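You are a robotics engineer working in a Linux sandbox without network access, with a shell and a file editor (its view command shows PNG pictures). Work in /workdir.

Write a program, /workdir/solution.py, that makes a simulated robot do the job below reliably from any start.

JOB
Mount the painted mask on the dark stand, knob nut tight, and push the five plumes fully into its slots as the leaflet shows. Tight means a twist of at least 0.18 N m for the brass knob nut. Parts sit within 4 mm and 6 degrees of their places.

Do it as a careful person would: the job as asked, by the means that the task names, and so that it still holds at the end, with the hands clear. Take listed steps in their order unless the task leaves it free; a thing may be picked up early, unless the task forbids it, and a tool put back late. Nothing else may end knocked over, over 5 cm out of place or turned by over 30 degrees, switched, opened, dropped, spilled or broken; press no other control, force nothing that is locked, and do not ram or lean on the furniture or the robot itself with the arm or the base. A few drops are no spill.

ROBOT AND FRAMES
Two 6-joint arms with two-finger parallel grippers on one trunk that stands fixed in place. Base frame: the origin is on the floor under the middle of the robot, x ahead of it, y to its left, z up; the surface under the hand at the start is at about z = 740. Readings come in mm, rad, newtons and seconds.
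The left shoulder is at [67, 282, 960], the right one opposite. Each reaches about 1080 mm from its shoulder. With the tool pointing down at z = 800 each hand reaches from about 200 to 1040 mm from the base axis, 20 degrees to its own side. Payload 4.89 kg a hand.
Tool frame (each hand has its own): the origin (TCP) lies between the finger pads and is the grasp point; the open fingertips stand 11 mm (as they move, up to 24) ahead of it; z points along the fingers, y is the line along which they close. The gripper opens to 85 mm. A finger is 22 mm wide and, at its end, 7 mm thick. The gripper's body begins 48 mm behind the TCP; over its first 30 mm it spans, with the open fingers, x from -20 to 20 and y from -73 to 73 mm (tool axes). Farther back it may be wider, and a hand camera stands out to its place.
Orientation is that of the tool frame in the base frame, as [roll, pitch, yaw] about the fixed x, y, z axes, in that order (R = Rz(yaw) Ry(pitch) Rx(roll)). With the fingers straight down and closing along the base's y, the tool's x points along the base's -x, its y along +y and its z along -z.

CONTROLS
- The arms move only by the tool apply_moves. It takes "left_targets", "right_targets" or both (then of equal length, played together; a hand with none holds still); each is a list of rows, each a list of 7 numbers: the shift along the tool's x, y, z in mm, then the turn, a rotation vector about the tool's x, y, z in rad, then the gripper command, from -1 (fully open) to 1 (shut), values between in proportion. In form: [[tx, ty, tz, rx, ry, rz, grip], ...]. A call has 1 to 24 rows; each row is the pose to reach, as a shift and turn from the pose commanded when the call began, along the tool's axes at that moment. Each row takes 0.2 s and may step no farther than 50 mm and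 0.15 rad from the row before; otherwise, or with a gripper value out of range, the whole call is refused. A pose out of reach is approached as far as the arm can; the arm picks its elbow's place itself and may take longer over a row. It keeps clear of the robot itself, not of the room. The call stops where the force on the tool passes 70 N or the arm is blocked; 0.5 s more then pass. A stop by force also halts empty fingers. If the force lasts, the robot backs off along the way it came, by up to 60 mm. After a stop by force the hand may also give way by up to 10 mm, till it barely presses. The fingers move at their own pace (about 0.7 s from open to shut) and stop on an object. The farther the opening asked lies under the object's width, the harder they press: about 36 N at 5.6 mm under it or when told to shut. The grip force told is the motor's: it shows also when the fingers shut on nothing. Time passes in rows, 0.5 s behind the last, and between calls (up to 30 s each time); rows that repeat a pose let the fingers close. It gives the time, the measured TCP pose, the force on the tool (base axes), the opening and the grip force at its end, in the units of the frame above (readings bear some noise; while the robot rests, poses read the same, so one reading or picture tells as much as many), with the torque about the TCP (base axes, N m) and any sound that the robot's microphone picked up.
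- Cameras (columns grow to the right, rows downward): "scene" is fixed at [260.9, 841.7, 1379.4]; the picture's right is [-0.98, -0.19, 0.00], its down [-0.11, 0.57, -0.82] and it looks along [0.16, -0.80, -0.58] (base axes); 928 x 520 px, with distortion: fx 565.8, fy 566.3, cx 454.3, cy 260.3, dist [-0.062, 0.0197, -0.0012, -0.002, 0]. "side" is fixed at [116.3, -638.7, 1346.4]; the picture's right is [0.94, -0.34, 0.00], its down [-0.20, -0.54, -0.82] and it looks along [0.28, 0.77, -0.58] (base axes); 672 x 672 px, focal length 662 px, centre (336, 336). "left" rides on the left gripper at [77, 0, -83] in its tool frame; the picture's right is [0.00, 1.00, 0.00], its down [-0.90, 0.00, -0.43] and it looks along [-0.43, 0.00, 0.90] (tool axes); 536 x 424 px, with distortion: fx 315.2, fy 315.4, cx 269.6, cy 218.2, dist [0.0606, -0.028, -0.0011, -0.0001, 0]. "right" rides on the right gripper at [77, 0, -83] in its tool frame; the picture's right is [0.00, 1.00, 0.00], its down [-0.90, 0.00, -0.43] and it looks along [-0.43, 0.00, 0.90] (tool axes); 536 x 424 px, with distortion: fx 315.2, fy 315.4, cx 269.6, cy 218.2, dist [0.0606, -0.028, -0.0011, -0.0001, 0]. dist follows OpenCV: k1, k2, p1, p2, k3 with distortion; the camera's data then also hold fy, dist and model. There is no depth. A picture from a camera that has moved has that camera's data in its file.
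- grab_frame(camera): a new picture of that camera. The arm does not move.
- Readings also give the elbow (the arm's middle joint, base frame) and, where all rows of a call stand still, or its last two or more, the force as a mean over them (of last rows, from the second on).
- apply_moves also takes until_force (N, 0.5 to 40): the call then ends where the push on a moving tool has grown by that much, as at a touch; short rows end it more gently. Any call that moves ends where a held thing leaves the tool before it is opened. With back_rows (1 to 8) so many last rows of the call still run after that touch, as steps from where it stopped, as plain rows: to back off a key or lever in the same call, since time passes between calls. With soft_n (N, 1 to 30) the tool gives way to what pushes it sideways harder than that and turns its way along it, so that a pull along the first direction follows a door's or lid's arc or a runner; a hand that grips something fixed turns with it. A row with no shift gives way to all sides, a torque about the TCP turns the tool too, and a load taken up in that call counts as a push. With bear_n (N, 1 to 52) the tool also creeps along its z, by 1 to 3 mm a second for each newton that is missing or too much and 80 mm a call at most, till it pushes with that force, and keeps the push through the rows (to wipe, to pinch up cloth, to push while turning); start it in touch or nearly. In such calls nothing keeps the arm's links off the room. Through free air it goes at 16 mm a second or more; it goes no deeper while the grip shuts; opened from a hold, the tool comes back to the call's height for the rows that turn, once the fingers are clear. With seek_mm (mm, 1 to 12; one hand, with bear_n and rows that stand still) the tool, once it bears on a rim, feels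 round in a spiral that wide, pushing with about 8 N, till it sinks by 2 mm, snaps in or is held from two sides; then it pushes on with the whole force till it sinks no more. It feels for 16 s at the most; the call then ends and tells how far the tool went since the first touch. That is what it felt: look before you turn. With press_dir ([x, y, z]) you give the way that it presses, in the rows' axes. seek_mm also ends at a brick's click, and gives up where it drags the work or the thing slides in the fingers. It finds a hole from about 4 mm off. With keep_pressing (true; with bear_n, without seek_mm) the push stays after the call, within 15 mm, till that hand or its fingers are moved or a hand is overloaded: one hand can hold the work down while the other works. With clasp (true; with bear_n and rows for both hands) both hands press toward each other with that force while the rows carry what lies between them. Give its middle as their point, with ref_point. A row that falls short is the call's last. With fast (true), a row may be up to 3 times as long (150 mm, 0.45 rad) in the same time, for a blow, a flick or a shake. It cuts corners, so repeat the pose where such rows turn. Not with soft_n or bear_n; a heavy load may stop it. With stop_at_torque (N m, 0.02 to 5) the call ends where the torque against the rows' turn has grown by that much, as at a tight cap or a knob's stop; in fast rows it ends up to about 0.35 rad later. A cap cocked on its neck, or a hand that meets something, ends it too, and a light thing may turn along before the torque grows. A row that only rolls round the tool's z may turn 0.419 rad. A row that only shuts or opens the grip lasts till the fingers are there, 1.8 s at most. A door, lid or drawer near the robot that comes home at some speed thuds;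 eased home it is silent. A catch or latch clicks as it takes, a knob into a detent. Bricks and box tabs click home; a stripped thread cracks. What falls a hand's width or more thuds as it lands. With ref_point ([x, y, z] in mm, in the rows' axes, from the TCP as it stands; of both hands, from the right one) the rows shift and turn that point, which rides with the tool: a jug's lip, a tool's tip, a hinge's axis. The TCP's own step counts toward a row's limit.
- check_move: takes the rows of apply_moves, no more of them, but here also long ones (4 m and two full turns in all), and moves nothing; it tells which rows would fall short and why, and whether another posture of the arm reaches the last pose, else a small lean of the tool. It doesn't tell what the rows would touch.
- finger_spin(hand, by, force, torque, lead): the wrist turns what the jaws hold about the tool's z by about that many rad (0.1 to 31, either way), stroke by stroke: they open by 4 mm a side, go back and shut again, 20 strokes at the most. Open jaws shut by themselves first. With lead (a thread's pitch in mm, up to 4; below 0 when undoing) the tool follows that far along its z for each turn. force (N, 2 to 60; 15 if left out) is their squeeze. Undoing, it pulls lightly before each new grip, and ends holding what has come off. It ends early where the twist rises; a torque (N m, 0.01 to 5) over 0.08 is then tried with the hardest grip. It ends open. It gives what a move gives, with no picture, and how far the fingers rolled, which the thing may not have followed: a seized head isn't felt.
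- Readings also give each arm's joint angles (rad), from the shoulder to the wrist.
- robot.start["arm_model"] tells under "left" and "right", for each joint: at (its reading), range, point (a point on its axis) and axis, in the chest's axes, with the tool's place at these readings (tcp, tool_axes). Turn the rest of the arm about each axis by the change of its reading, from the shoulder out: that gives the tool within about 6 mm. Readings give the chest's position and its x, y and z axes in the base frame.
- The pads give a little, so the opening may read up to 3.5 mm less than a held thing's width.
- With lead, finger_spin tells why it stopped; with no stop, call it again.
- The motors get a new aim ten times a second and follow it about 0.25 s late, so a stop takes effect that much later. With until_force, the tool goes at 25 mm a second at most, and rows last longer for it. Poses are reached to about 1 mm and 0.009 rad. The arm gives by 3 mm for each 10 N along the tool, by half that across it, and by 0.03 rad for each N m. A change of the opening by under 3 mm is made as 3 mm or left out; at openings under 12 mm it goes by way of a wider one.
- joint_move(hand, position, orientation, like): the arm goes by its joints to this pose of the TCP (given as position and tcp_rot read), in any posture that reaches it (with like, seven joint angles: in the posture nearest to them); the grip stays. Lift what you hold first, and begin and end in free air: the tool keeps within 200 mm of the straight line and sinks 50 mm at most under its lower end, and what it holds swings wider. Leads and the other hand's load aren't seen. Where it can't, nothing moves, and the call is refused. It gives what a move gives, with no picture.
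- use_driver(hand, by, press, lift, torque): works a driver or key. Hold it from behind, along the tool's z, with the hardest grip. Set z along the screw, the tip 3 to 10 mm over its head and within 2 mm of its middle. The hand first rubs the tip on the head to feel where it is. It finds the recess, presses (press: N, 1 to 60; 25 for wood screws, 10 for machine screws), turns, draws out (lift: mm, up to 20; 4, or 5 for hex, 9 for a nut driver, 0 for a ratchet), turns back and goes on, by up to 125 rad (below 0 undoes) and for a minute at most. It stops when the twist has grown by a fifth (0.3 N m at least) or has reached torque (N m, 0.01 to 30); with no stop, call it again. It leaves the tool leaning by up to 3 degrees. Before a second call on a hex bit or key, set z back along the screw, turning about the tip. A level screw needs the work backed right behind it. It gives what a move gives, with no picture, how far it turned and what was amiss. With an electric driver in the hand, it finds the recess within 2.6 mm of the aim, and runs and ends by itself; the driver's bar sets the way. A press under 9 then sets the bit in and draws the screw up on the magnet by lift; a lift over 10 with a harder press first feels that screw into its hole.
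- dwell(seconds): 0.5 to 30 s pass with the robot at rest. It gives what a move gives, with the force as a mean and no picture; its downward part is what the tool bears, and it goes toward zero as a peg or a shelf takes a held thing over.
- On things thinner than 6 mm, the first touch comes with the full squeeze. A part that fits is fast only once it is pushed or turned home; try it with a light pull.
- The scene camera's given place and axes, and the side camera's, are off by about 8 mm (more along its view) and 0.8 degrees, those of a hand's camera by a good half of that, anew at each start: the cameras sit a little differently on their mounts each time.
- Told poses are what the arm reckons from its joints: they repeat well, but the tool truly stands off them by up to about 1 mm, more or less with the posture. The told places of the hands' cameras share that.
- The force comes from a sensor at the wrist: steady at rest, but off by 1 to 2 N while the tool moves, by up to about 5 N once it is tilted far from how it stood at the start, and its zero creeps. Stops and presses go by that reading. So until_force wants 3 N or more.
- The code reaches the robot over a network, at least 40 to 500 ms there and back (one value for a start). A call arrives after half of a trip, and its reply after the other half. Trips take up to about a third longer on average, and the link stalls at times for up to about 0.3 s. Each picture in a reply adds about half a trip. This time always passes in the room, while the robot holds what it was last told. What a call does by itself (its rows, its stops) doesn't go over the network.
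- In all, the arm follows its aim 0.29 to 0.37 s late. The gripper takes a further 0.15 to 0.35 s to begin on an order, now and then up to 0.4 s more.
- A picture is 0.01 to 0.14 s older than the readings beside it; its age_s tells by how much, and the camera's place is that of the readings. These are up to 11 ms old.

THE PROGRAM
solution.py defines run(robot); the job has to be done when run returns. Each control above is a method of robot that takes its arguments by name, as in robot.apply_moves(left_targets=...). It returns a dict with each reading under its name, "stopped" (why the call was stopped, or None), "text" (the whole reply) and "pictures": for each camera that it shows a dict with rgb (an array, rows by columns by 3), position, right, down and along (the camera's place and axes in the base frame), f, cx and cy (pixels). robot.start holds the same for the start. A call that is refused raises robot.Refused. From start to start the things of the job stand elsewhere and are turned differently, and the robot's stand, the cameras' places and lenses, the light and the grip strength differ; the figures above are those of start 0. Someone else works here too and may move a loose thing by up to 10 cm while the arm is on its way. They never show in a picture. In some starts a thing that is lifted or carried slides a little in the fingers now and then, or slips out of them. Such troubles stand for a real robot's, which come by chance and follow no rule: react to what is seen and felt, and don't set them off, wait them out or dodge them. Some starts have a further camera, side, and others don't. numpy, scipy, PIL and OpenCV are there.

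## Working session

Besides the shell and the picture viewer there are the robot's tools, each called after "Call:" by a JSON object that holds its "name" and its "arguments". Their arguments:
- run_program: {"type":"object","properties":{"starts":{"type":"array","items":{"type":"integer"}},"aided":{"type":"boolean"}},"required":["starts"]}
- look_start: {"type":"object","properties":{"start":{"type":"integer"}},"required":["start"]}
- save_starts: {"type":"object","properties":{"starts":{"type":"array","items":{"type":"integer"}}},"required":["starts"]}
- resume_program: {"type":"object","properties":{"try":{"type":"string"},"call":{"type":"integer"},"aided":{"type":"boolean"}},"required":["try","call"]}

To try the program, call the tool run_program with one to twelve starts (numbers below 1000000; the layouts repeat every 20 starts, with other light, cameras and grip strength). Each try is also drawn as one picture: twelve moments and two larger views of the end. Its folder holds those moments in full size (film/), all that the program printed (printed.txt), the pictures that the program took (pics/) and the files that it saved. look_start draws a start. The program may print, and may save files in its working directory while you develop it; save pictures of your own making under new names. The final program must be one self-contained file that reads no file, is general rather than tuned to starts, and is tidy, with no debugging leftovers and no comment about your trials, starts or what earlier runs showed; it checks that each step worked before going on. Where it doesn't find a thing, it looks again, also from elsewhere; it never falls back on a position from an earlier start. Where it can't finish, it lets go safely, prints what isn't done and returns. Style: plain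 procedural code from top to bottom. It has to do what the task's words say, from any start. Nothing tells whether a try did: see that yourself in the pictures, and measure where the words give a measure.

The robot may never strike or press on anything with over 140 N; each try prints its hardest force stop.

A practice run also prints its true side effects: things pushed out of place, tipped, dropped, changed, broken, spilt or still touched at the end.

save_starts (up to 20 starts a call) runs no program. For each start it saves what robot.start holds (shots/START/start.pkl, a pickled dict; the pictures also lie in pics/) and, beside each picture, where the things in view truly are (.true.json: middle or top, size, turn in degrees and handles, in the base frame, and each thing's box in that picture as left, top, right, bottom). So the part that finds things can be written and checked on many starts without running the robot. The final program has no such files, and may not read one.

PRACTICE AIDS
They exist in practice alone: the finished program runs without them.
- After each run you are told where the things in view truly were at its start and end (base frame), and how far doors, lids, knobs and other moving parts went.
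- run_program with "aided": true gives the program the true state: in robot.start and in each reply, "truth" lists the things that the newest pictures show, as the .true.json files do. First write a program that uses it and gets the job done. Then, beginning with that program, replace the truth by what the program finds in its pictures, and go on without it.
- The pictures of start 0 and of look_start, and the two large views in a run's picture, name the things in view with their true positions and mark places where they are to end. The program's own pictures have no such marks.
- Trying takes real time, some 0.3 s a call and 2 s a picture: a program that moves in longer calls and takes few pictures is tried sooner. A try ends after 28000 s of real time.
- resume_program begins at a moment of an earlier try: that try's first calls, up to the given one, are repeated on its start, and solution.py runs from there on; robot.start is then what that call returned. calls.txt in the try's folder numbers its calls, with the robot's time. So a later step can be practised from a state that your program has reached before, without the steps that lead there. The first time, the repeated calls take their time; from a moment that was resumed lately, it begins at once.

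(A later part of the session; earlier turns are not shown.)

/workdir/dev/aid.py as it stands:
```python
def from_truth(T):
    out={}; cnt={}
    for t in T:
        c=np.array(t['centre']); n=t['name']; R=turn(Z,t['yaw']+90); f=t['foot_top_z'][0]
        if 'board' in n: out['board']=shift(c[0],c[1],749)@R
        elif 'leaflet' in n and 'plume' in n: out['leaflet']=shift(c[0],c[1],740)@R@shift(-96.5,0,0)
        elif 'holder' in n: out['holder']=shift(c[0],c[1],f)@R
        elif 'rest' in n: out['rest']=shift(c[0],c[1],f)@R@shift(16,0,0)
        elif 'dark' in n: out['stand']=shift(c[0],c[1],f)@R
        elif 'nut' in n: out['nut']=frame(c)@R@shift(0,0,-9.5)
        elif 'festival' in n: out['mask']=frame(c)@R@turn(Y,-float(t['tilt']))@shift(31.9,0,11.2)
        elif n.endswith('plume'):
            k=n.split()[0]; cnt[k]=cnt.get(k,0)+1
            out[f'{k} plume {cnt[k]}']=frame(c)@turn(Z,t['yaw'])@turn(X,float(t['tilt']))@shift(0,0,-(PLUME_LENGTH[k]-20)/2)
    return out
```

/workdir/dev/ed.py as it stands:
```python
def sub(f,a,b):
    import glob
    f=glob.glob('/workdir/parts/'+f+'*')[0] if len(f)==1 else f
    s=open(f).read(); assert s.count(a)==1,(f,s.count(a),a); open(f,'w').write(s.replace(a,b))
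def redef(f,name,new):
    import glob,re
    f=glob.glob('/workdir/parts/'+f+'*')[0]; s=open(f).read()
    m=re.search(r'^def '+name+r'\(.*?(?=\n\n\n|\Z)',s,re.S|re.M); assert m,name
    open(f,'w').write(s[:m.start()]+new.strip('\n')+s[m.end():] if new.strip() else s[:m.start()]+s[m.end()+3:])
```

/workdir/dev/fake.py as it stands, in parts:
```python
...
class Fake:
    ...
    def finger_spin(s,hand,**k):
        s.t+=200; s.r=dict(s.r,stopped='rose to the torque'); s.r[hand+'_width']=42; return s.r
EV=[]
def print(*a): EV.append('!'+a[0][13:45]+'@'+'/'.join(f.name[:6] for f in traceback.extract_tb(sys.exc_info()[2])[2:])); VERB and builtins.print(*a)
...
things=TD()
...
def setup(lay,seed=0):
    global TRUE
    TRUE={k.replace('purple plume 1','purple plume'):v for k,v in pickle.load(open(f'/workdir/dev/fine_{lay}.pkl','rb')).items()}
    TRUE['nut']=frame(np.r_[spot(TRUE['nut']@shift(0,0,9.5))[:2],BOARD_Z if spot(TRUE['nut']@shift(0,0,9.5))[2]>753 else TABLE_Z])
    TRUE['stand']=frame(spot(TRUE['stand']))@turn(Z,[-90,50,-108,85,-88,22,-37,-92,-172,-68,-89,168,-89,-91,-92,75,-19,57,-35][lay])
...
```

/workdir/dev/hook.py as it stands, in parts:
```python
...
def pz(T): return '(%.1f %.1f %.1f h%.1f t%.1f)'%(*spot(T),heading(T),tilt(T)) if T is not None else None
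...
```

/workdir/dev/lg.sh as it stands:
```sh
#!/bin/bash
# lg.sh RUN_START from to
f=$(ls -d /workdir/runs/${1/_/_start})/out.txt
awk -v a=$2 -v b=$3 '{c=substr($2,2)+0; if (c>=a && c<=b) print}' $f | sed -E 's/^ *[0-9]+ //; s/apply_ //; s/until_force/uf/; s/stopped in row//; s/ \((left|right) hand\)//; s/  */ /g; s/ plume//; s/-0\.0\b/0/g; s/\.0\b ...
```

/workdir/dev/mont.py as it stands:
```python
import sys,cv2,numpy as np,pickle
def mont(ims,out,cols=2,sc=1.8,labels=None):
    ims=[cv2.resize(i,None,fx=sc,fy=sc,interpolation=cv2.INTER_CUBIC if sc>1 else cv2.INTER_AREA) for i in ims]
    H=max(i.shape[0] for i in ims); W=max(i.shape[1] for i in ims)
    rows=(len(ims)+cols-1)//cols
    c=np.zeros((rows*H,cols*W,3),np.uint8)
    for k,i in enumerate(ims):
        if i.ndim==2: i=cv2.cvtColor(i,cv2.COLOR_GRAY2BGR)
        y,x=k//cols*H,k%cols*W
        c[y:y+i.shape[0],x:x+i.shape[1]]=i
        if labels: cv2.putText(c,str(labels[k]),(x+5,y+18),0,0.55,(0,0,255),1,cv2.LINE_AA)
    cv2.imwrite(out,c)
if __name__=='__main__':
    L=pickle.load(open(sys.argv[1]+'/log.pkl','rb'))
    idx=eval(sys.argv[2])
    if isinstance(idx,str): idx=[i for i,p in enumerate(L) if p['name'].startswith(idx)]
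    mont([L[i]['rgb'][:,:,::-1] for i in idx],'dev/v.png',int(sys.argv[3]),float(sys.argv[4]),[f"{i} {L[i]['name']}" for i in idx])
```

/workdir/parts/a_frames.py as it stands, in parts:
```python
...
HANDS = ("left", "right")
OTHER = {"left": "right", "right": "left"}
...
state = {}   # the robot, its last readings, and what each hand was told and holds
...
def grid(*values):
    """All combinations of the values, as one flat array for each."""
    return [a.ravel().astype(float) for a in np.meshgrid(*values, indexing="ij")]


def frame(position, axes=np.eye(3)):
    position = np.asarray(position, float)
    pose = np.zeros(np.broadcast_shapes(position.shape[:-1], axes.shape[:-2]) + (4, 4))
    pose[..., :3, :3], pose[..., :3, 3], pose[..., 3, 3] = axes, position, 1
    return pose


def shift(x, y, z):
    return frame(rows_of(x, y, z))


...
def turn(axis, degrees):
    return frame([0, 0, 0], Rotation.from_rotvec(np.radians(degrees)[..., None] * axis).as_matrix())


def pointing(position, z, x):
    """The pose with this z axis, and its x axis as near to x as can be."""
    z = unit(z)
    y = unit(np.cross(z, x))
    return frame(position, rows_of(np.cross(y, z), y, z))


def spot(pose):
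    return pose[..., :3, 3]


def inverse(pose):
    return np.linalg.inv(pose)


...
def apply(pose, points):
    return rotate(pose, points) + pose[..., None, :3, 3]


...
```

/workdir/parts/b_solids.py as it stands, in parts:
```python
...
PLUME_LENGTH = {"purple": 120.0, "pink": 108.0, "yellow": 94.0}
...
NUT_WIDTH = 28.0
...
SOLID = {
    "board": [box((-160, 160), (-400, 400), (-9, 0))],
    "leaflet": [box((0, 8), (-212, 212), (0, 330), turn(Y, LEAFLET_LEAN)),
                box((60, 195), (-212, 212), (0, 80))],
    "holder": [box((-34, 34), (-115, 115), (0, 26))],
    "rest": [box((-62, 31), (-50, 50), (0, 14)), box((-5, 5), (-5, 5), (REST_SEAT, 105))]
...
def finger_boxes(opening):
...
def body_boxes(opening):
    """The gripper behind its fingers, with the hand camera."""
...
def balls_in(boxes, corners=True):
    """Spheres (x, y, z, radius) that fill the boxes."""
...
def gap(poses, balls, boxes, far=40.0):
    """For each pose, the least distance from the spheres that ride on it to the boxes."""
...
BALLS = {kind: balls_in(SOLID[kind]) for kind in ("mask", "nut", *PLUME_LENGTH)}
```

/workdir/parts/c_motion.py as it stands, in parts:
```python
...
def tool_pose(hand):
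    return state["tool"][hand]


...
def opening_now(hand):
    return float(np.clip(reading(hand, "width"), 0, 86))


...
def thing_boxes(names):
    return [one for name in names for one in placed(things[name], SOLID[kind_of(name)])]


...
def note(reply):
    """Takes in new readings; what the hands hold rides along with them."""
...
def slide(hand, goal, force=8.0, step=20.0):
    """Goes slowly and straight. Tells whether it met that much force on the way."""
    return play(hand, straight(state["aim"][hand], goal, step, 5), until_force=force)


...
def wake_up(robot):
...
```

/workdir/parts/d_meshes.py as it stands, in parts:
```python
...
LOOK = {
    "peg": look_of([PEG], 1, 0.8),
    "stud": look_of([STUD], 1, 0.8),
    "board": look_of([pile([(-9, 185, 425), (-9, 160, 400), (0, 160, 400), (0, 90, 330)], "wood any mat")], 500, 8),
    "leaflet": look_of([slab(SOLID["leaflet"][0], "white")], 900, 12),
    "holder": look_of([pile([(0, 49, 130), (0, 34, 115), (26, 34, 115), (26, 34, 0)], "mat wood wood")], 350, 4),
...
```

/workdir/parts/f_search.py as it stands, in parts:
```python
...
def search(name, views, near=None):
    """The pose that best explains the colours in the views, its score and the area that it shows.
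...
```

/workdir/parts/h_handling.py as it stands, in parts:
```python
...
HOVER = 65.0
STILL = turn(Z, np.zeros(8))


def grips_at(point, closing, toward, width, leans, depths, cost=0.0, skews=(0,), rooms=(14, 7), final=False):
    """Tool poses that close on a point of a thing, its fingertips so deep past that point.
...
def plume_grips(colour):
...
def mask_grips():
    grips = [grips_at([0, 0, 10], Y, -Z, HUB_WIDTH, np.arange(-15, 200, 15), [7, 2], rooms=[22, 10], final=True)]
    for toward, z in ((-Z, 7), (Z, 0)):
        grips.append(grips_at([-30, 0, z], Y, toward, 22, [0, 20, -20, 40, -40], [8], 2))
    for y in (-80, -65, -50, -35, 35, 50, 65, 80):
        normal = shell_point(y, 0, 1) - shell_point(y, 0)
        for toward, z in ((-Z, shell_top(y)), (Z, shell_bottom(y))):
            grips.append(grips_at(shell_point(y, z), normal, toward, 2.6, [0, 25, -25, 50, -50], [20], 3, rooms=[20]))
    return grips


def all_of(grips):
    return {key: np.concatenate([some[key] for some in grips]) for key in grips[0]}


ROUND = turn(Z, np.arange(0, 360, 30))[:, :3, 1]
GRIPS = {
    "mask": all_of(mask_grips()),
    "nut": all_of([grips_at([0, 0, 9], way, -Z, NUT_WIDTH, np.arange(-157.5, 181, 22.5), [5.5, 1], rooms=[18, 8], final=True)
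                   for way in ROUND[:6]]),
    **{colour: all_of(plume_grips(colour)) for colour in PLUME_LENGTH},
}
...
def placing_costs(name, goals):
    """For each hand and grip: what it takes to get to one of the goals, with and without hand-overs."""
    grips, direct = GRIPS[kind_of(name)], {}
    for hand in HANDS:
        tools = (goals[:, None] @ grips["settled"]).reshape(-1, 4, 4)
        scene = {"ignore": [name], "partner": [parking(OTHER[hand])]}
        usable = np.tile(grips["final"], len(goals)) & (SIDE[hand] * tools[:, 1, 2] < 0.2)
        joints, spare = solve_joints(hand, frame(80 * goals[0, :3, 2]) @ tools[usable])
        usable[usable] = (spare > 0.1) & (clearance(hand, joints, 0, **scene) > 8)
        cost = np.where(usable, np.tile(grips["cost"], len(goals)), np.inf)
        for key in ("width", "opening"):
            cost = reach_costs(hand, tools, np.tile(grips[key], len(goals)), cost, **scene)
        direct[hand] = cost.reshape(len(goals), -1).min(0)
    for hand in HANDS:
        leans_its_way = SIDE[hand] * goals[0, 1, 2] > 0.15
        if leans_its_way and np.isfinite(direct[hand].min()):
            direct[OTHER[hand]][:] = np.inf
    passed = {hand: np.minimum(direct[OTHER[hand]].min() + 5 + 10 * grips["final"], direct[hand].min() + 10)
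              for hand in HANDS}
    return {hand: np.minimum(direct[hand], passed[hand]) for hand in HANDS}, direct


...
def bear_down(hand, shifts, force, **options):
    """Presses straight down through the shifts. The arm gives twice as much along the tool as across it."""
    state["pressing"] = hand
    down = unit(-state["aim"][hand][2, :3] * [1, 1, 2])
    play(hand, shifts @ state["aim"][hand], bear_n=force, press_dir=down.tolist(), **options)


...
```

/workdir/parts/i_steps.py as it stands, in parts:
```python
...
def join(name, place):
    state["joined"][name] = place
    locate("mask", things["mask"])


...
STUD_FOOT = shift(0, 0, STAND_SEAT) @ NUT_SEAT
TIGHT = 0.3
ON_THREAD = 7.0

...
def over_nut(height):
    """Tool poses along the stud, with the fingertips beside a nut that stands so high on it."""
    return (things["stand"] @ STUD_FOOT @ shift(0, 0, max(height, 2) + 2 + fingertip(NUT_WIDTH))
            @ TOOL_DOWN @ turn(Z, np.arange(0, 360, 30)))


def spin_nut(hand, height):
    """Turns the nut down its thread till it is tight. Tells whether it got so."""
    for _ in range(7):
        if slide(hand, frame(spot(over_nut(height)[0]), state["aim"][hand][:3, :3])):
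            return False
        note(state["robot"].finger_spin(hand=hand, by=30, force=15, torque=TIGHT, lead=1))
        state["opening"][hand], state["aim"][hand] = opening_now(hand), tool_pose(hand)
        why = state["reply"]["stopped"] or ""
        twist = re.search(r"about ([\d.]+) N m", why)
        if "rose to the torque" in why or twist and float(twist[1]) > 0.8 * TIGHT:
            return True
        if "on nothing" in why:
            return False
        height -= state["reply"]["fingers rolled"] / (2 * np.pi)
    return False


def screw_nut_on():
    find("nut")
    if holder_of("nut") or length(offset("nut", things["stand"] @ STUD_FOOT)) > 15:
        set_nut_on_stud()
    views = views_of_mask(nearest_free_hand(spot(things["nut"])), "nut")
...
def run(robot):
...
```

Call:
{"name": "run_program", "arguments": {"starts": [65,77,74,75,76,78,79,72]}}

```text
start 65: the program ran to its end; ended at 1375 s after 502 calls; force stops 0; side effects: none; picture: runs/016_start65/film.png
truly, at the start (base frame, mm): dark mask stand middle [449.0, 108.0, 821.0], turned 22.0 degrees; painted festival mask middle [459.0, 350.0, 818.0], turned -91.0 degrees; yellow plume middle [297.0, 151.0, 750.0], turned 65.0 degrees; pink plume middle [352.0, -131.0, 753.0], turned -134.0 degrees; purple plume middle [301.0, 3.0, 750.0], turned 45.0 degrees; pink plume middle [375.0, -255.0, 752.0], turned 6.0 degrees; yellow plume middle [322.0, -43.0, 754.0], turned -152.0 degrees; brass knob nut middle [405.0, 227.0, 758.0], turned 71.0 degrees; pale mask rest middle [474.0, 349.0, 801.0], turned -91.0 degrees; plume holder middle [441.0, -140.0, 762.0], turned -91.0 degrees; plume leaflet middle [766.0, 90.0, 873.0], turned -95.0 degrees; plume project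 board middle [456.0, 115.0, 744.0], turned -91.0 degrees
truly, at the end (base frame, mm): dark mask stand middle [446.0, 110.0, 821.0], turned 24.0 degrees; painted festival mask middle [417.0, 97.0, 850.0], turned -67.0 degrees; yellow plume middle [380.0, 150.0, 906.0], turned -68.0 degrees; pink plume middle [389.0, 125.0, 931.0], turned 113.0 degrees; purple plume middle [403.0, 91.0, 944.0], turned 113.0 degrees; pink plume middle [417.0, 58.0, 931.0], turned 114.0 degrees; yellow plume middle [428.0, 34.0, 906.0], turned 112.0 degrees; brass knob nut middle [446.0, 110.0, 890.0], turned 105.0 degrees; purple ribbon reel middle [465.0, -600.0, 748.0], turned -90.0 degrees; blue gem packet middle [370.0, -595.0, 748.0], turned -84.0 degrees; pale mask rest middle [475.0, 351.0, 801.0], turned -91.0 degrees

start 77: the program ran to its end; ended at 1749 s after 743 calls; force stops 0; side effects: none; picture: runs/016_start77/film.png
truly, at the start (base frame, mm): dark mask stand middle [402.0, 54.0, 821.0], turned 57.0 degrees; painted festival mask middle [408.0, 317.0, 818.0], turned -91.0 degrees; yellow plume middle [399.0, -303.0, 769.0], turned 6.0 degrees; pink plume middle [299.0, -223.0, 753.0], turned -164.0 degrees; purple plume middle [299.0, -124.0, 763.0], turned -43.0 degrees; pink plume middle [289.0, -73.0, 753.0], turned -61.0 degrees; yellow plume middle [229.0, 4.0, 748.0], turned -168.0 degrees; brass knob nut middle [255.0, 132.0, 758.0], turned 133.0 degrees; plume leaflet middle [731.0, 134.0, 873.0], turned -97.0 degrees; plume holder middle [389.0, -172.0, 762.0], turned -91.0 degrees; plume project board middle [404.0, 82.0, 744.0], turned -91.0 degrees; pale mask rest middle [423.0, 317.0, 801.0], turned -91.0 degrees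; purple ribbon reel middle [415.0, -650.0, 748.0], turned -90.0 degrees; blue gem packet middle [320.0, -645.0, 748.0], turned -84.0 degrees
truly, at the end (base frame, mm): dark mask stand middle [403.0, 57.0, 821.0], turned 55.0 degrees; painted festival mask middle [378.0, 76.0, 850.0], turned -126.0 degrees; yellow plume middle [329.0, 34.0, 906.0], turned 54.0 degrees; pink plume middle [344.0, 56.0, 931.0], turned 52.0 degrees; purple plume middle [366.0, 85.0, 944.0], turned 55.0 degrees; pink plume middle [387.0, 114.0, 931.0], turned 54.0 degrees; yellow plume middle [402.0, 135.0, 906.0], turned -125.0 degrees; brass knob nut middle [403.0, 57.0, 890.0], turned 93.0 degrees; purple ribbon reel middle [415.0, -650.0, 748.0], turned -90.0 degrees; blue gem packet middle [320.0, -645.0, 748.0], turned -84.0 degrees; pale mask rest middle [423.0, 318.0, 801.0], turned -91.0 degrees
c55 mask slipped out of the fingers.
c119 fingers met something on their way to the mask.
c130 fingers met something on their way to the mask.
c234 Trouble: no grip suits the place of the mask.
c408 pink plume 1 slipped out of the fingers.
c627 fingers find no room round the yellow plume 1.

start 74: the program ran to its end; ended at 2230 s after 644 calls; force stops 0; side effects: none; picture: runs/016_start74/film.png
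truly, at the start (base frame, mm): dark mask stand middle [529.0, 55.0, 821.0], turned -92.0 degrees; painted festival mask middle [502.0, 291.0, 818.0], turned -92.0 degrees; yellow plume middle [493.0, -43.0, 754.0], turned 126.0 degrees; pink plume middle [404.0, -54.0, 753.0], turned 98.0 degrees; purple plume middle [407.0, 6.0, 753.0], turned 98.0 degrees; pink plume middle [421.0, -197.0, 753.0], turned -11.0 degrees; yellow plume middle [354.0, -148.0, 753.0], turned -110.0 degrees; brass knob nut middle [389.0, 308.0, 758.0], turned 88.0 degrees; pale mask rest middle [517.0, 291.0, 801.0], turned -92.0 degrees; plume project board middle [494.0, 56.0, 744.0], turned -92.0 degrees; plume holder middle [473.0, -198.0, 762.0], turned -92.0 degrees; plume leaflet middle [825.0, 60.0, 873.0], turned -80.0 degrees
truly, at the end (base frame, mm): dark mask stand middle [530.0, 65.0, 821.0], turned -95.0 degrees; painted festival mask middle [498.0, 68.0, 850.0], turned -97.0 degrees; yellow plume middle [491.0, 132.0, 906.0], turned 84.0 degrees; pink plume middle [488.0, 106.0, 931.0], turned 83.0 degrees; purple plume middle [483.0, 70.0, 944.0], turned -97.0 degrees; pink plume middle [479.0, 34.0, 931.0], turned 83.0 degrees; yellow plume middle [476.0, 8.0, 906.0], turned -97.0 degrees; brass knob nut middle [530.0, 65.0, 890.0], turned 76.0 degrees; blue gem packet middle [420.0, -645.0, 748.0], turned -84.0 degrees; purple ribbon reel middle [515.0, -650.0, 748.0], turned -90.0 degrees; pale mask rest middle [518.0, 293.0, 801.0], turned -92.0 degrees
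c147 nut does not get tight.
c582 yellow plume 2 is not where it was.

start 75: the program ran to its end; ended at 1319 s after 565 calls; force stops 0; side effects: none; picture: runs/016_start75/film.png
truly, at the start (base frame, mm): dark mask stand middle [286.0, 146.0, 821.0], turned 75.0 degrees; painted festival mask middle [403.0, 375.0, 818.0], turned -90.0 degrees; yellow plume middle [356.0, -322.0, 745.0], turned -37.0 degrees; pink plume middle [368.0, -66.0, 776.0], turned 123.0 degrees; purple plume middle [295.0, -212.0, 753.0], turned 2.0 degrees; pink plume middle [336.0, -220.0, 753.0], turned -168.0 degrees; yellow plume middle [355.0, -257.0, 765.0], turned -52.0 degrees; brass knob nut middle [439.0, 163.0, 758.0], turned -97.0 degrees; plume leaflet middle [731.0, 84.0, 873.0], turned -89.0 degrees; purple ribbon reel middle [415.0, -600.0, 748.0], turned -90.0 degrees; plume holder middle [395.0, -115.0, 762.0], turned -90.0 degrees; plume project board middle [405.0, 140.0, 744.0], turned -90.0 degrees; blue gem packet middle [320.0, -595.0, 748.0], turned -84.0 degrees
truly, at the end (base frame, mm): dark mask stand middle [287.0, 149.0, 821.0], turned 74.0 degrees; painted festival mask middle [256.0, 157.0, 850.0], turned -106.0 degrees; yellow plume middle [225.0, 101.0, 906.0], turned -106.0 degrees; pink plume middle [252.0, 196.0, 931.0], turned 73.0 degrees; purple plume middle [242.0, 161.0, 944.0], turned 76.0 degrees; pink plume middle [232.0, 126.0, 931.0], turned -106.0 degrees; yellow plume middle [259.0, 221.0, 906.0], turned 74.0 degrees; brass knob nut middle [287.0, 149.0, 890.0], turned -110.0 degrees; purple ribbon reel middle [415.0, -600.0, 748.0], turned -90.0 degrees; blue gem packet middle [320.0, -595.0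, 748.0], turned -84.0 degrees; pale mask rest middle [420.0, 377.0, 801.0], turned -90.0 degrees

start 76: the program ran to its end; ended at 1422 s after 565 calls; force stops 0; side effects: none; picture: runs/016_start76/film.png
truly, at the start (base frame, mm): dark mask stand middle [435.0, 123.0, 821.0], turned -19.0 degrees; painted festival mask middle [437.0, 401.0, 818.0], turned -88.0 degrees; yellow plume middle [308.0, 234.0, 754.0], turned 37.0 degrees; pink plume middle [425.0, -95.0, 776.0], turned 132.0 degrees; purple plume middle [351.0, -21.0, 753.0], turned -8.0 degrees; pink plume middle [316.0, 88.0, 753.0], turned -40.0 degrees; yellow plume middle [527.0, -148.0, 754.0], turned -34.0 degrees; brass knob nut middle [312.0, 305.0, 758.0], turned 60.0 degrees; plume leaflet middle [750.0, 241.0, 873.0], turned -87.0 degrees; pale mask rest middle [452.0, 402.0, 801.0], turned -88.0 degrees; plume project board middle [446.0, 167.0, 744.0], turned -88.0 degrees; plume holder middle [444.0, -89.0, 762.0], turned -88.0 degrees
truly, at the end (base frame, mm): dark mask stand middle [437.0, 127.0, 821.0], turned -20.0 degrees; painted festival mask middle [408.0, 138.0, 850.0], turned -111.0 degrees; yellow plume middle [417.0, 202.0, 906.0], turned -112.0 degrees; pink plume middle [380.0, 110.0, 931.0], turned -112.0 degrees; purple plume middle [394.0, 144.0, 944.0], turned 69.0 degrees; pink plume middle [408.0, 177.0, 931.0], turned 69.0 degrees; yellow plume middle [371.0, 86.0, 906.0], turned 67.0 degrees; brass knob nut middle [437.0, 127.0, 890.0], turned 42.0 degrees; purple ribbon reel middle [465.0, -550.0, 748.0], turned -90.0 degrees; blue gem packet middle [370.0, -545.0, 748.0], turned -84.0 degrees; pale mask rest middle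 [453.0, 404.0, 801.0], turned -88.0 degrees

start 78: the program ran to its end; ended at 1278 s after 485 calls; force stops 0; side effects: none; picture: runs/016_start78/film.png
truly, at the start (base frame, mm): dark mask stand middle [300.0, 182.0, 821.0], turned -35.0 degrees; painted festival mask middle [399.0, 430.0, 818.0], turned -91.0 degrees; yellow plume middle [403.0, 290.0, 754.0], turned 0.0 degrees; pink plume middle [436.0, 66.0, 753.0], turned -178.0 degrees; purple plume middle [500.0, -144.0, 753.0], turned 97.0 degrees; pink plume middle [348.0, 113.0, 753.0], turned -35.0 degrees; yellow plume middle [256.0, 25.0, 753.0], turned -65.0 degrees; brass knob nut middle [248.0, 365.0, 758.0], turned -17.0 degrees; plume leaflet middle [711.0, 119.0, 873.0], turned -96.0 degrees; plume holder middle [384.0, -60.0, 762.0], turned -91.0 degrees; pale mask rest middle [414.0, 430.0, 801.0], turned -91.0 degrees; plume project board middle [397.0, 195.0, 744.0], turned -91.0 degrees
truly, at the end (base frame, mm): dark mask stand middle [299.0, 188.0, 821.0], turned -35.0 degrees; painted festival mask middle [274.0, 207.0, 850.0], turned -127.0 degrees; yellow plume middle [299.0, 266.0, 906.0], turned 54.0 degrees; pink plume middle [240.0, 187.0, 931.0], turned -129.0 degrees; purple plume middle [262.0, 216.0, 944.0], turned -126.0 degrees; pink plume middle [284.0, 245.0, 931.0], turned -127.0 degrees; yellow plume middle [224.0, 166.0, 906.0], turned 53.0 degrees; brass knob nut middle [299.0, 188.0, 890.0], turned 42.0 degrees; purple ribbon reel middle [415.0, -550.0, 748.0], turned -90.0 degrees; pale mask rest middle [416.0, 432.0, 801.0], turned -91.0 degrees; blue gem packet middle [320.0, -545.0, 748.0], turned -84.0 degrees

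start 79: the program ran to its end; ended at 1300 s after 531 calls; force stops 0; side effects: none; picture: runs/016_start79/film.png
truly, at the start (base frame, mm): dark mask stand middle [687.0, 169.0, 821.0], turned -91.0 degrees; painted festival mask middle [655.0, 404.0, 818.0], turned -91.0 degrees; yellow plume middle [546.0, -221.0, 751.0], turned -22.0 degrees; pink plume middle [508.0, 65.0, 753.0], turned 164.0 degrees; purple plume middle [558.0, 97.0, 753.0], turned -166.0 degrees; pink plume middle [589.0, -50.0, 763.0], turned 93.0 degrees; yellow plume middle [532.0, 175.0, 754.0], turned -41.0 degrees; brass knob nut middle [594.0, 175.0, 758.0], turned 70.0 degrees; pale mask rest middle [670.0, 404.0, 801.0], turned -91.0 degrees; plume leaflet middle [954.0, 213.0, 873.0], turned -89.0 degrees; plume project board middle [652.0, 169.0, 744.0], turned -91.0 degrees; plume holder middle [637.0, -85.0, 762.0], turned -91.0 degrees
truly, at the end (base frame, mm): dark mask stand middle [688.0, 173.0, 821.0], turned -90.0 degrees; painted festival mask middle [656.0, 174.0, 850.0], turned -92.0 degrees; yellow plume middle [639.0, 112.0, 906.0], turned 88.0 degrees; pink plume middle [643.0, 211.0, 931.0], turned 88.0 degrees; purple plume middle [641.0, 174.0, 944.0], turned -90.0 degrees; pink plume middle [640.0, 138.0, 931.0], turned 87.0 degrees; yellow plume middle [644.0, 237.0, 906.0], turned 87.0 degrees; brass knob nut middle [688.0, 173.0, 890.0], turned 79.0 degrees; blue gem packet middle [570.0, -545.0, 748.0], turned -84.0 degrees; purple ribbon reel middle [665.0, -550.0, 748.0], turned -90.0 degrees; pale mask rest middle [671.0, 406.0, 801.0], turned -91.0 degrees

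start 72: the program ran to its end; ended at 1438 s after 558 calls; force stops 0; side effects: none; picture: runs/016_start72/film.png
truly, at the start (base frame, mm): dark mask stand middle [534.0, 168.0, 821.0], turned -89.0 degrees; painted festival mask middle [495.0, 403.0, 818.0], turned -89.0 degrees; yellow plume middle [415.0, 217.0, 754.0], turned -23.0 degrees; pink plume middle [438.0, 117.0, 753.0], turned -136.0 degrees; purple plume middle [366.0, 128.0, 753.0], turned -148.0 degrees; pink plume middle [472.0, -341.0, 744.0], turned 3.0 degrees; yellow plume middle [385.0, 5.0, 754.0], turned -17.0 degrees; brass knob nut middle [350.0, 353.0, 758.0], turned -111.0 degrees; plume holder middle [491.0, -87.0, 762.0], turned -89.0 degrees; pale mask rest middle [511.0, 403.0, 801.0], turned -89.0 degrees; plume leaflet middle [834.0, 94.0, 873.0], turned -94.0 degrees; plume project board middle [499.0, 168.0, 744.0], turned -89.0 degrees
truly, at the end (base frame, mm): dark mask stand middle [537.0, 174.0, 821.0], turned -92.0 degrees; painted festival mask middle [506.0, 177.0, 850.0], turned -95.0 degrees; yellow plume middle [496.0, 240.0, 906.0], turned 86.0 degrees; pink plume middle [494.0, 214.0, 931.0], turned -95.0 degrees; purple plume middle [491.0, 178.0, 944.0], turned -95.0 degrees; pink plume middle [488.0, 142.0, 931.0], turned -95.0 degrees; yellow plume middle [486.0, 115.0, 906.0], turned -94.0 degrees; brass knob nut middle [537.0, 174.0, 890.0], turned -105.0 degrees; blue gem packet middle [420.0, -595.0, 748.0], turned -84.0 degrees; purple ribbon reel middle [515.0, -600.0, 748.0], turned -90.0 degrees; pale mask rest middle [511.0, 405.0, 801.0], turned -90.0 degrees
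```

```bash
cd /workdir; cat > dev/spin.sh <<'E'
#!/bin/bash
for d in /workdir/runs/$1*; do echo "== ${d##*/}"; grep -E "\* finger |bear_n=(32|4[0-9]) keep" $d/out.txt | sed -E "s/by=30 force=15 torque=0.[0-9]* lead=1//; s/ +/ /g; s/\* finger//; s/\* apply_//; s/keep_pressing=True//; s/fingers rolled: //; s/strokes: //; s/the twist at the wrist rose to the torque asked for/TIGHT/; s/[],'[]//g; /bear_n/!s/F [-0-9. ]*w/w/; s/^ ?[0-9]+ //" | cut -c1-150 | tr '\n' ';'; echo; done
E
chmod +x dev/spin.sh; dev/spin.sh 016
```

```text
== 016_start65
c121  right bear_n=32  483.8 73.1 788.3 F -2.0 -9.8 29.7 w 0.0 ;c123  left 449.2 110.1 910.1 w 41.9 18.151 7;c125  left 448.9 110.9 908.3 w 41.9 15.708 6;c127  left 448.3 111.1 909.7 w 41.9 TIGHT 4.067 5;
== 016_start72
c122  right bear_n=32  561.6 125.7 788.3 F -4.1 -14.3 29.0 w 0.0 ;c124  left 538.1 172.9 909.9 w 42.0 18.5 7;c126  left 537.5 172.6 909.4 w 42.0 15.708 6;c128  left 537.6 173.5 908.7 w 41.6 TIGHT 3.229 4;
== 016_start74
c129  right bear_n=32  553.5 9.9 787.5 F -7.2 -9.1 33.5 w 0.0 ;c131  left 531.7 57.9 911.1 w 42.0 18.151 7;c133  left 530.8 58.1 909.0 w 42.0 15.708 6;c135  left 530.9 59.8 910.2 w 42.0 7.295 7;c137  left 530.6 59.4 911.3 w 42.4 9.826 10;c139  left 530.0 60.5 913.1 w 42.4 9.041 10;c141  left 530.9 61.1 912.2 w 42.4 9.826 10;c143  left 531.9 61.2 913.3 w 42.4 9.041 10;c164  right bear_n=32  573.3 32.6 787.6 F 2.5 -5.2 31.9 w 0.0 ;c166  left 530.5 62.4 910.7 w 42.4 it turns too hard or the strokes slip at about 0.24 N m 3.194 4;c168  left 530.2 64.5 912.7 w 42.0 9.477 10;c170  left 530.1 63.8 910.2 w 42.4 it turns too hard or the strokes slip at about 0.29 N m 1.606 4;
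== 016_start75
c132  right bear_n=32  299.6 103.1 795.0 F -0.5 -13.4 29.9 w 0.0 ;c134  left 286.0 147.0 911.2 w 42.0 18.5 7;c136  left 287.5 148.4 907.7 w 42.0 15.708 6;c138  left 287.2 147.5 910.5 w 42.0 TIGHT 3.351 4;
== 016_start76
c133  right bear_n=32  463.2 88.3 795.1 F -4.0 -12.1 30.6 w 0.0 ;c135  left 437.5 125.4 910.1 w 41.9 18.326 7;c137  left 437.4 126.2 907.7 w 41.9 15.708 6;c139  left 437.3 125.9 910.5 w 41.9 TIGHT 4.049 4;
== 016_start77
c306  right bear_n=32  426.8 9.2 788.1 F -3.3 -13.4 31.4 w 0.0 ;c308  left 404.9 55.5 911.6 w 42.0 18.326 7;c310  left 403.6 56.3 908.5 w 42.0 15.708 6;c312  left 404.1 57.6 910.7 w 42.4 TIGHT 3.997 5;
== 016_start78
c120  right bear_n=32  313.8 140.8 794.7 F -4.4 -13.2 29.5 w 0.0 ;c122  left 300.4 183.9 911.6 w 41.9 18.151 7;c124  left 300.5 184.9 907.1 w 41.9 15.708 6;c126  left 299.1 186.3 908.0 w 41.9 TIGHT 6.44 7;
== 016_start79
c121  right bear_n=32  710.7 125.0 788.8 F -6.0 -10.9 31.4 w 0.0 ;c123  left 687.0 171.1 910.3 w 42.0 18.5 7;c125  left 687.8 171.9 908.1 w 42.0 15.708 6;c127  left 688.0 172.5 909.4 w 41.5 TIGHT 3.159 4;
```

```bash
cd /workdir && dev/lg.sh 016_77 48 285 | grep -v "offset"
```

```text
c48 measure mask l19l20l21 (439.6 316.9 829.6 h-1.4 t1.2) [-0.7 -1.2 2.5 r 1 -1.6 0.6] f0.36 p0.80
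c54 took left mask grip 8 cost 0 w 26 29 F [0.6 -0.1 0.5] tool (439 317 856.7 h178.7 t179.1) [-0.1 0 0.1 r -0.2 0.2 0.1] f0.34
c55 * left uf=12 [438.9 316.8 901.4] F [0.1 -0.3 0] w 0 3: the held thing left the tool 
c55 lose mask slipped out of the fingers (439.3 316.8 874.4 h-1.3 t0.9) pic 22
c55 !!! Trouble: the mask slipped out of the fingers.
c64 search mask (334.5 299.2 822.4 h-143.7 t110.1) q0.77 a42758
c64 ===== mount_mask ()
c71 measure stand l26l27l28 (401.7 54.8 748.2 h-124.3 t0.1) [0.3 -0.1 -0.4 r 0 0 -0.4] f0.37 p1.00
c80 measure mask l29l30l31 (333.3 298.5 820.8 h-141.8 t110.5) [-0.8 -1.1 1.6 r -0.4 -0.5 -1.6] f0.33 p0.93
c86 took left mask grip 64 cost 1.8 w 26 29.1 F [-0.4 -0.3 1.3] tool (322.3 293.9 833 h178.6 t161.3) [-0.3 -0.6 -0.1 r -0.1 -0.2 0.1] f0.34
c97 load mask l33r34 [0.1 0.2 0.3 r -0.2 -0.1 -0.2] f0.36 p0.95
c101 took right mask grip 121 cost 2 w 22 28.9 F [0.1 0.1 0] tool (432.8 -246.2 872.5 h85.4 t102.8) [0.1 -0.4 0.4 r -0.5 0.1 0] f0.36
c107 load mask l35r36 [-0.1 0 0.4 r 0.2 -0.2 0.1] f0.34 p0.91
c111 took left mask grip 57 cost 1.5 w 26 28.9 F [1.1 0.5 0.8] tool (447.2 -241.3 935.8 h109.7 t141.5) [0 0.1 1.6 r 0.4 -0.2 0] f0.34
c117 load mask l37r38 [0.5 0 -1.6 r -0.3 0.1 0] f0.28 p0.89
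c118 * right uf=6 [413.7 -217 914.3] F [0.9 -0.3 -0.2] w 36 3: touch 
c119 !!! Trouble: the fingers met something on their way to the mask.
c121 ===== mount_mask ()
c128 load mask l39r40 [-0.2 -0.2 0.2 r 0.1 -1 -0.1] f0.27 p0.90
c129 * right uf=6 [365.9 -243.9 908.5] F [0.8 -0.2 0.5] w 36 4: touch 
c130 !!! Trouble: the fingers met something on their way to the mask.
c132 ===== set_down ('left')
c136 * left uf=4 [426.6 218.1 835.1] F [0.8 0.1 0.7] w 26 3: touch 
c162 search board (404.3 68.1 749 h-1.7 t0) q0.59 a891313
c162 search mask (434.3 202.6 820.2 h38.6 t95.6) q0.67 a90033
c162 ===== mount_mask ()
c169 measure stand l49l50l51 (401.8 54.7 748.5 h-121.7 t0.1) [0 0.1 0.3 r 0 0 2.6] f0.37 p0.99
c177 measure mask l52l53l54 (435.3 204.4 818.9 h36.8 t96.8) [-0.9 1.2 1.9 r 0.9 -1.4 2.4] f0.33 p0.92
c184 took left mask grip 48 cost 1.2 w 26 29.1 F [1.3 1.2 -0.3] tool (437.6 220.7 833.4 h95.5 t155.8) [0.2 0.2 -0.1 r -0.2 -0.3 0] f0.34
c193 load mask l56r57 [0.2 0.1 0.4 r 0 -0.4 0.5] f0.34 p0.83
c197 took right mask grip 120 cost 2 w 22 29.2 F [0.1 -0.2 0.9] tool (337.9 -187.8 931.3 h-100.9 t153.2) [-1.2 0.2 0.7 r 0.3 -0.2 0.6] f0.34
c205 load mask l58r59 [0.7 0 -1 r -0.2 0 -0.1] f0.28 p0.84
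c209 took left mask grip 57 cost 1.5 w 26 28.8 F [3 0.9 -2] tool (487.3 -193 896.1 h99 t126.7) [0 -0.2 -1.2 r -0.2 -0.1 0.4] f0.28
c220 load mask l60r61 [0.3 -0.2 0.5 r 0.2 0.2 -0.2] f0.29 p0.94
c224 took right mask grip 140 cost 2 w 22 28.6 F [0.3 -0.4 1.1] tool (504.5 -197.6 890.1 h98.1 t117.2) [0.9 -0.8 0.9 r 0.1 0.3 -0.3] f0.29
c230 load mask l62r63 [0 0.1 -0.8 r -0.1 0 0] f0.38 p0.82
c234 took left mask grip 16 cost 0.2 w 26 29.1 F [1.4 -0.3 0.6] tool (458.6 -186.3 960.7 h119.2 t116.9) [1.5 0.1 -0.4 r -0.3 0.2 0.1] f0.38
c234 !!! Trouble: no grip suits the place of the mask.
c237 ===== mount_mask ()
c251 measure stand r65r66 (402.4 54.2 749.8 h-126.4 t0.3) [0.1 0.8 1.3 r -0.1 0.2 -4.7] f0.41 p0.99
c251 load mask r65r66 [-0.8 0 -0.2 r 0.2 -1.9 -0.2] f0.32 p0.90
c253 * left uf=10 [407.2 49.9 902.9] F [-0.5 0.9 0.6] w 26 3: touch 
c254 * left bear_n=12 [408.3 49.7 887.4] F [1.7 4.1 9.7] w 26 
c255 * left uf=10 [408.2 49.8 887.3] F [0.6 0.7 0.5] w 26 1: touch 
c266 measure mask l67l68l69 (404.2 53.4 862.2 h-35.3 t2.3) [0.7 0.4 1.3 r 0.1 -2.3 0.9] f0.37 p0.82
c266 ===== screw_nut_on ()
c271 measure nut l70l71 (255.8 132.4 749 h0 t0.6) [1.5 1.8 -0.4 r -0.4 2.2 75.5] f0.39 p1.00
c276 took left nut grip 56 cost 0 w 28 29 F [0.7 0.1 0.9] tool (255.6 132.7 776.3 h-179.8 t179.1) [0.1 -0.1 0 r -0.2 -0.2 0.2] f0.39
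```

```bash
cd /workdir && export OMP_NUM_THREADS=1 OPENBLAS_NUM_THREADS=1 && for d in runs/01[356]*; do echo -n "${d##*start}:$(grep -m1 'took .* nut' $d/out.txt | grep -o ' w [0-9.]* [0-9.]*' | cut -d' ' -f4) "; done; echo; python3 - <<'E'
exec(open('dev/ed.py').read())
redef('h','all_of','''
def all_of(kind, sets):
    """Joins sets of grips, but for those where the open hand would run into the thing itself."""
    grips = {key: np.concatenate([some[key] for some in sets]) for key in sets[0]}
    free = np.ones(len(grips["pose"]), bool)
    for opening, back in zip(*grid(np.unique(grips["opening"]), [0, 14, 36])):
        some, balls = grips["opening"] == opening, balls_in(finger_boxes(opening) + body_boxes(opening))
        free[some] &= gap(grips["pose"][some] @ shift(0, 0, -back), balls, SOLID[kind]) > 1
    return {key: values[free] for key, values in grips.items()}
''')
sub('h','''    "mask": all_of(mask_grips()),
    "nut": all_of([grips_at([0, 0, 9], way, -Z, NUT_WIDTH, np.arange(-157.5, 181, 22.5), [5.5, 1], rooms=[18, 8], final=True)
                   for way in ROUND[:6]]),
    **{colour: all_of(plume_grips(colour)) for colour in PLUME_LENGTH},''','''    "mask": all_of("mask", mask_grips()),
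    "nut": all_of("nut", nut_grips()),
    **{colour: all_of(colour, plume_grips(colour)) for colour in PLUME_LENGTH},''')
sub('h','''ROUND = turn(Z, np.arange(0, 360, 30))[:, :3, 1]
''','')
sub('h','''STILL = turn(Z, np.zeros(8))
''','''STILL = turn(Z, np.zeros(8))
ROUND = turn(Z, np.arange(0, 360, 30))[:, :3, 1]
''')
sub('h','''def all_of(''','''def nut_grips():
    leans = np.arange(-157.5, 181, 22.5)
    return [grips_at([0, 0, 9], way, -Z, NUT_WIDTH, leans, [5.5, 1], rooms=[18, 8], final=True) for way in ROUND[:6]]


def all_of(''')
sub('h','''    passed = {hand: np.minimum(direct[OTHER[hand]].min() + 5 + 10 * grips["final"], direct[hand].min() + 10)
              for hand in HANDS}
''','''    ways_in = grips["settled"][:, :3, 2]
    passing = 5 + 10 * (grips["final"][:, None] | (ways_in @ ways_in.T > 0.3))
    passed = {hand: np.minimum((passing + direct[OTHER[hand]]).min(1), direct[hand].min() + 10) for hand in HANDS}
''')
sub('h','''"""Presses straight down through the shifts. The arm gives twice as much along the tool as across it."""''','''"""Presses straight down through the shifts. The arm gives more along the tool than across it."""''')
sub('h','[1, 1, 2])','[1, 1, 1.3])')
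redef('i','spin_nut','''
def spin_nut(hand, height):
    """Turns the nut down its thread till it is firm, or as firm as the fingers can get it. Tells whether it is tight."""
    torque = FIRM
    for _ in range(9):
        if slide(hand, frame(spot(over_nut(height)[0]), state["aim"][hand][:3, :3])):
            return False
        reply = state["robot"].finger_spin(hand=hand, by=30, force=15, torque=torque, lead=1)
        note(reply)
        state["opening"][hand], state["aim"][hand] = opening_now(hand), tool_pose(hand)
        why = reply["stopped"] or ""
        twist = re.search(r"about ([\\d.]+) N m", why)
        if "rose to the torque" in why or twist and float(twist[1]) >= TIGHT:
            return True
        if "on nothing" in why:
            return False
        if reply["fingers rolled"] < 1.2 * reply["strokes"]:
            torque = max(torque - 0.035, TIGHT)
        height -= reply["fingers rolled"] / (2 * np.pi)
    return False
''')
sub('i','TIGHT = 0.3\n','TIGHT, FIRM = 0.2, 0.3\n')
E
python3 - <<'E'
exec(open('/workdir/dev/dv.py').read())
for k,f in (('mask',mask_grips()),('nut',nut_grips()),('pink',plume_grips('pink'))):
    print(k,[(len(s['cost']),len(all_of(k,[s])['cost'])) for s in f])
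for s in mask_grips()[:3]:
    G=all_of('mask',[s]); print(np.unique(np.degrees(np.arctan2(G['pose'][:,0,2],-G['pose'][:,2,2])).round(),return_counts=True))
E
```

```text
27:32.8 29:32.9 41:39.0 52:39.7 60:38.5 62:37.9 65:27.7 66:29.8 68:25.8 70:25.0 71:23.5 73:23.8 65:27.8 72:37.8 74:21.6 75:26.9 76:30.1 77:29.0 78:25.8 79:38.5 
mask [(120, 120), (20, 4), (20, 4), (10, 10), (10, 10), (10, 6), (10, 10), (10, 0), (10, 10), (10, 0), (10, 10), (10, 0), (10, 10), (10, 0), (10, 10), (10, 6), (10, 10), (10, 10), (10, 10)]
nut [(128, 128), (128, 128), (128, 128), (128, 128), (128, 128), (128, 128)]
pink [(10, 10), (12, 12), (252, 240), (252, 208), (8, 8), (4, 4), (252, 240), (252, 208), (8, 8), (4, 4)]
(array([-180., -165., -150., -135., -120., -105.,  -90.,  -75.,  -60.,  -45.,  -30.,  -15.,    0.,   15.,  165.]), array([8, 8, 8, 8, 8, 8, 8, 8, 8, 8, 8, 8, 8, 8, 8]))
(array([0.]), array([4]))
(array([180.]), array([4]))
```

```bash
cd /workdir && export OMP_NUM_THREADS=1 OPENBLAS_NUM_THREADS=1 && python3 - <<'E'
exec(open('dev/ed.py').read())
sub('h','''        grips.append(grips_at([-30, 0, z], Y, toward, 22, [0, 20, -20, 40, -40], [8], 2))
''','''        grips += [grips_at([x, 0, z], Y, toward, 22, [0, 20, -20, 40, -40], [8], 2) for x in (-29, -24)]
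''')
E
cat > dev/t37.py <<'E'
# fake runs with the mask / nut fallen in various poses
__name__='x'; exec(open('/workdir/dev/fake.py').read())
P=builtins.print
what=sys.argv[1]; rng=np.random.default_rng(int(sys.argv[2]))
from scipy.spatial import ConvexHull
def rest_pose(kind,com):
    V=LOOK[kind]['triangles'].reshape(-1,3); H=ConvexHull(V); d=-(H.equations[:,:3]@com+H.equations[:,3])
    foot=com+d[:,None]*H.equations[:,:3]; ok=(foot@H.equations[:,:3].T+H.equations[:,3]).max(1)<1e-3
    N=np.unique(H.equations[ok].round(2),axis=0); return N
N=rest_pose('mask',np.array([-25,0,0.]))
if sys.argv[2]=='0': P(N)
for it in range(int(sys.argv[3])):
    lay=int(rng.integers(19)); setup(lay); R=Fake(lay); EV.clear(); T0=time.process_time(); wake_up(R); things.update(TRUE)
    while True:
        p=apply(things['board'],rng.uniform([-150,100,0],[100,380,0],(1,3)))[0]
        if what=='mask': k=it%len(N); n=N[k]; T=frame(p)@turn(Z,rng.uniform(0,360))@inverse(pointing(-n[3]*n[:3],-n[:3],Y))
        else: k=it%2; T=frame(p)@turn(Z,rng.uniform(0,360))@[shift(0,0,14)@turn(X,90),shift(0,0,19)@turn(X,178)][k]
        if gap(T[None],BALLS[what],thing_boxes([o for o in things if o not in(what,'board')]))[0]>1: break
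    TRUE[what]=T; things.clear()
    _todo=globals().setdefault('_todo0',still_to_do); still_to_do=lambda:(_todo() if len(_todo())>(7 if what=='mask' else 6) else [])
    try: run(R)
    except Exception: EV.append(traceback.format_exc()[-700:])
    P('L%d k%d'%(lay,k),pz(T),'cpu%.0f'%(time.process_time()-T0),'|'.join(EV),flush=True)
E
(python3 dev/t37.py mask 0 10 > /tmp/a.txt & python3 dev/t37.py nut 1 10 > /tmp/b.txt; wait); cut -c1-330 /tmp/a.txt /tmp/b.txt
```

```text
[[ -1.    -0.02  -0.   -66.43]
 [ -1.     0.02   0.   -66.43]
 [ -0.44  -0.    -0.9  -77.05]
 [  0.07   0.     1.   -31.04]
 [  0.43   0.     0.9  -23.64]
 [  0.73  -0.    -0.68  -9.51]
 [  1.     0.    -0.   -13.  ]]
L16 k0 (293.7 464.3 815.4 h130.7 t90.0) cpu8 L:ma1.2|>R2|>L0
L12 k1 (378.1 456.5 815.4 h-138.5 t90.0) cpu6 L:ma0.5
L14 k2 (606.3 422.3 826.2 h144.2 t26.1) cpu7 L:ma0.0
L7 k3 (306.4 332.7 780.1 h29.8 t176.0) cpu8 L:ma2.3|>R0
L7 k4 (261.0 272.7 772.6 h122.7 t154.5) cpu9 L:ma3.4|>R0
L14 k5 (361.3 358.8 758.5 h-177.1 t47.0) cpu7 L:ma3.8|>R0
L2 k6 (534.3 326.9 762.0 h0.0 t90.0) cpu6 R:ma3.8|>L0
L9 k0 (266.0 346.9 815.4 h19.5 t90.0) cpu14 R:ma0.8
L14 k1 (513.5 419.9 815.4 h-161.1 t90.0) cpu9 L:ma1.2|>R2|>L0
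L15 k2 (481.2 248.4 826.2 h59.5 t26.1) cpu7 L:ma0.0
L8 k0 (576.3 328.2 763.0 h112.3 t90.0) cpu17 L:ma0.0|L:nu1.5|s-51/55
L9 k1 (343.6 496.5 768.0 h-162.1 t178.0) cpu16 L:ma0.0|L:nu2.6|>R0|s-99/40
L1 k0 (411.5 362.5 763.0 h145.1 t90.0) cpu22 L:ma0.0|L:nu1.5|>R0|s-66/40
L0 k1 (303.5 327.9 768.0 h100.9 t178.0) cpu21 L:ma0.0|R:nu2.6|>L0|s-60/55
L9 k0 (483.6 531.3 763.0 h-165.2 t90.0) cpu18 L:ma0.0|L:nu1.5|s-99/40
L9 k1 (303.4 310.4 768.0 h-174.2 t178.0) cpu19 L:ma0.0|L:nu2.6|>R0|s-99/40
L5 k0 (468.5 430.7 763.0 h-29.8 t90.0) cpu47 L:ma0.0|L:nu1.5|>R0|!left arm finds no free way.@set_nu/line_u/side_v/look_a/travel/travel|s-39/55
L2 k1 (317.9 466.1 768.0 h22.4 t178.0) cpu63 L:ma0.0|L:nu2.6|>R0|!left arm finds no free way.@set_nu/line_u/side_v/look_a/travel/travel|s-81/40
L8 k0 (538.9 340.1 763.0 h-52.1 t90.0) cpu21 L:ma0.0|L:nu2.3|>R0|s-51/55
L12 k1 (562.2 514.8 768.0 h98.7 t178.0) cpu51 L:ma0.0|L:nu2.6|>R0|!left arm finds no free way.@set_nu/line_u/side_v/look_a/travel/travel|s-64/40
```

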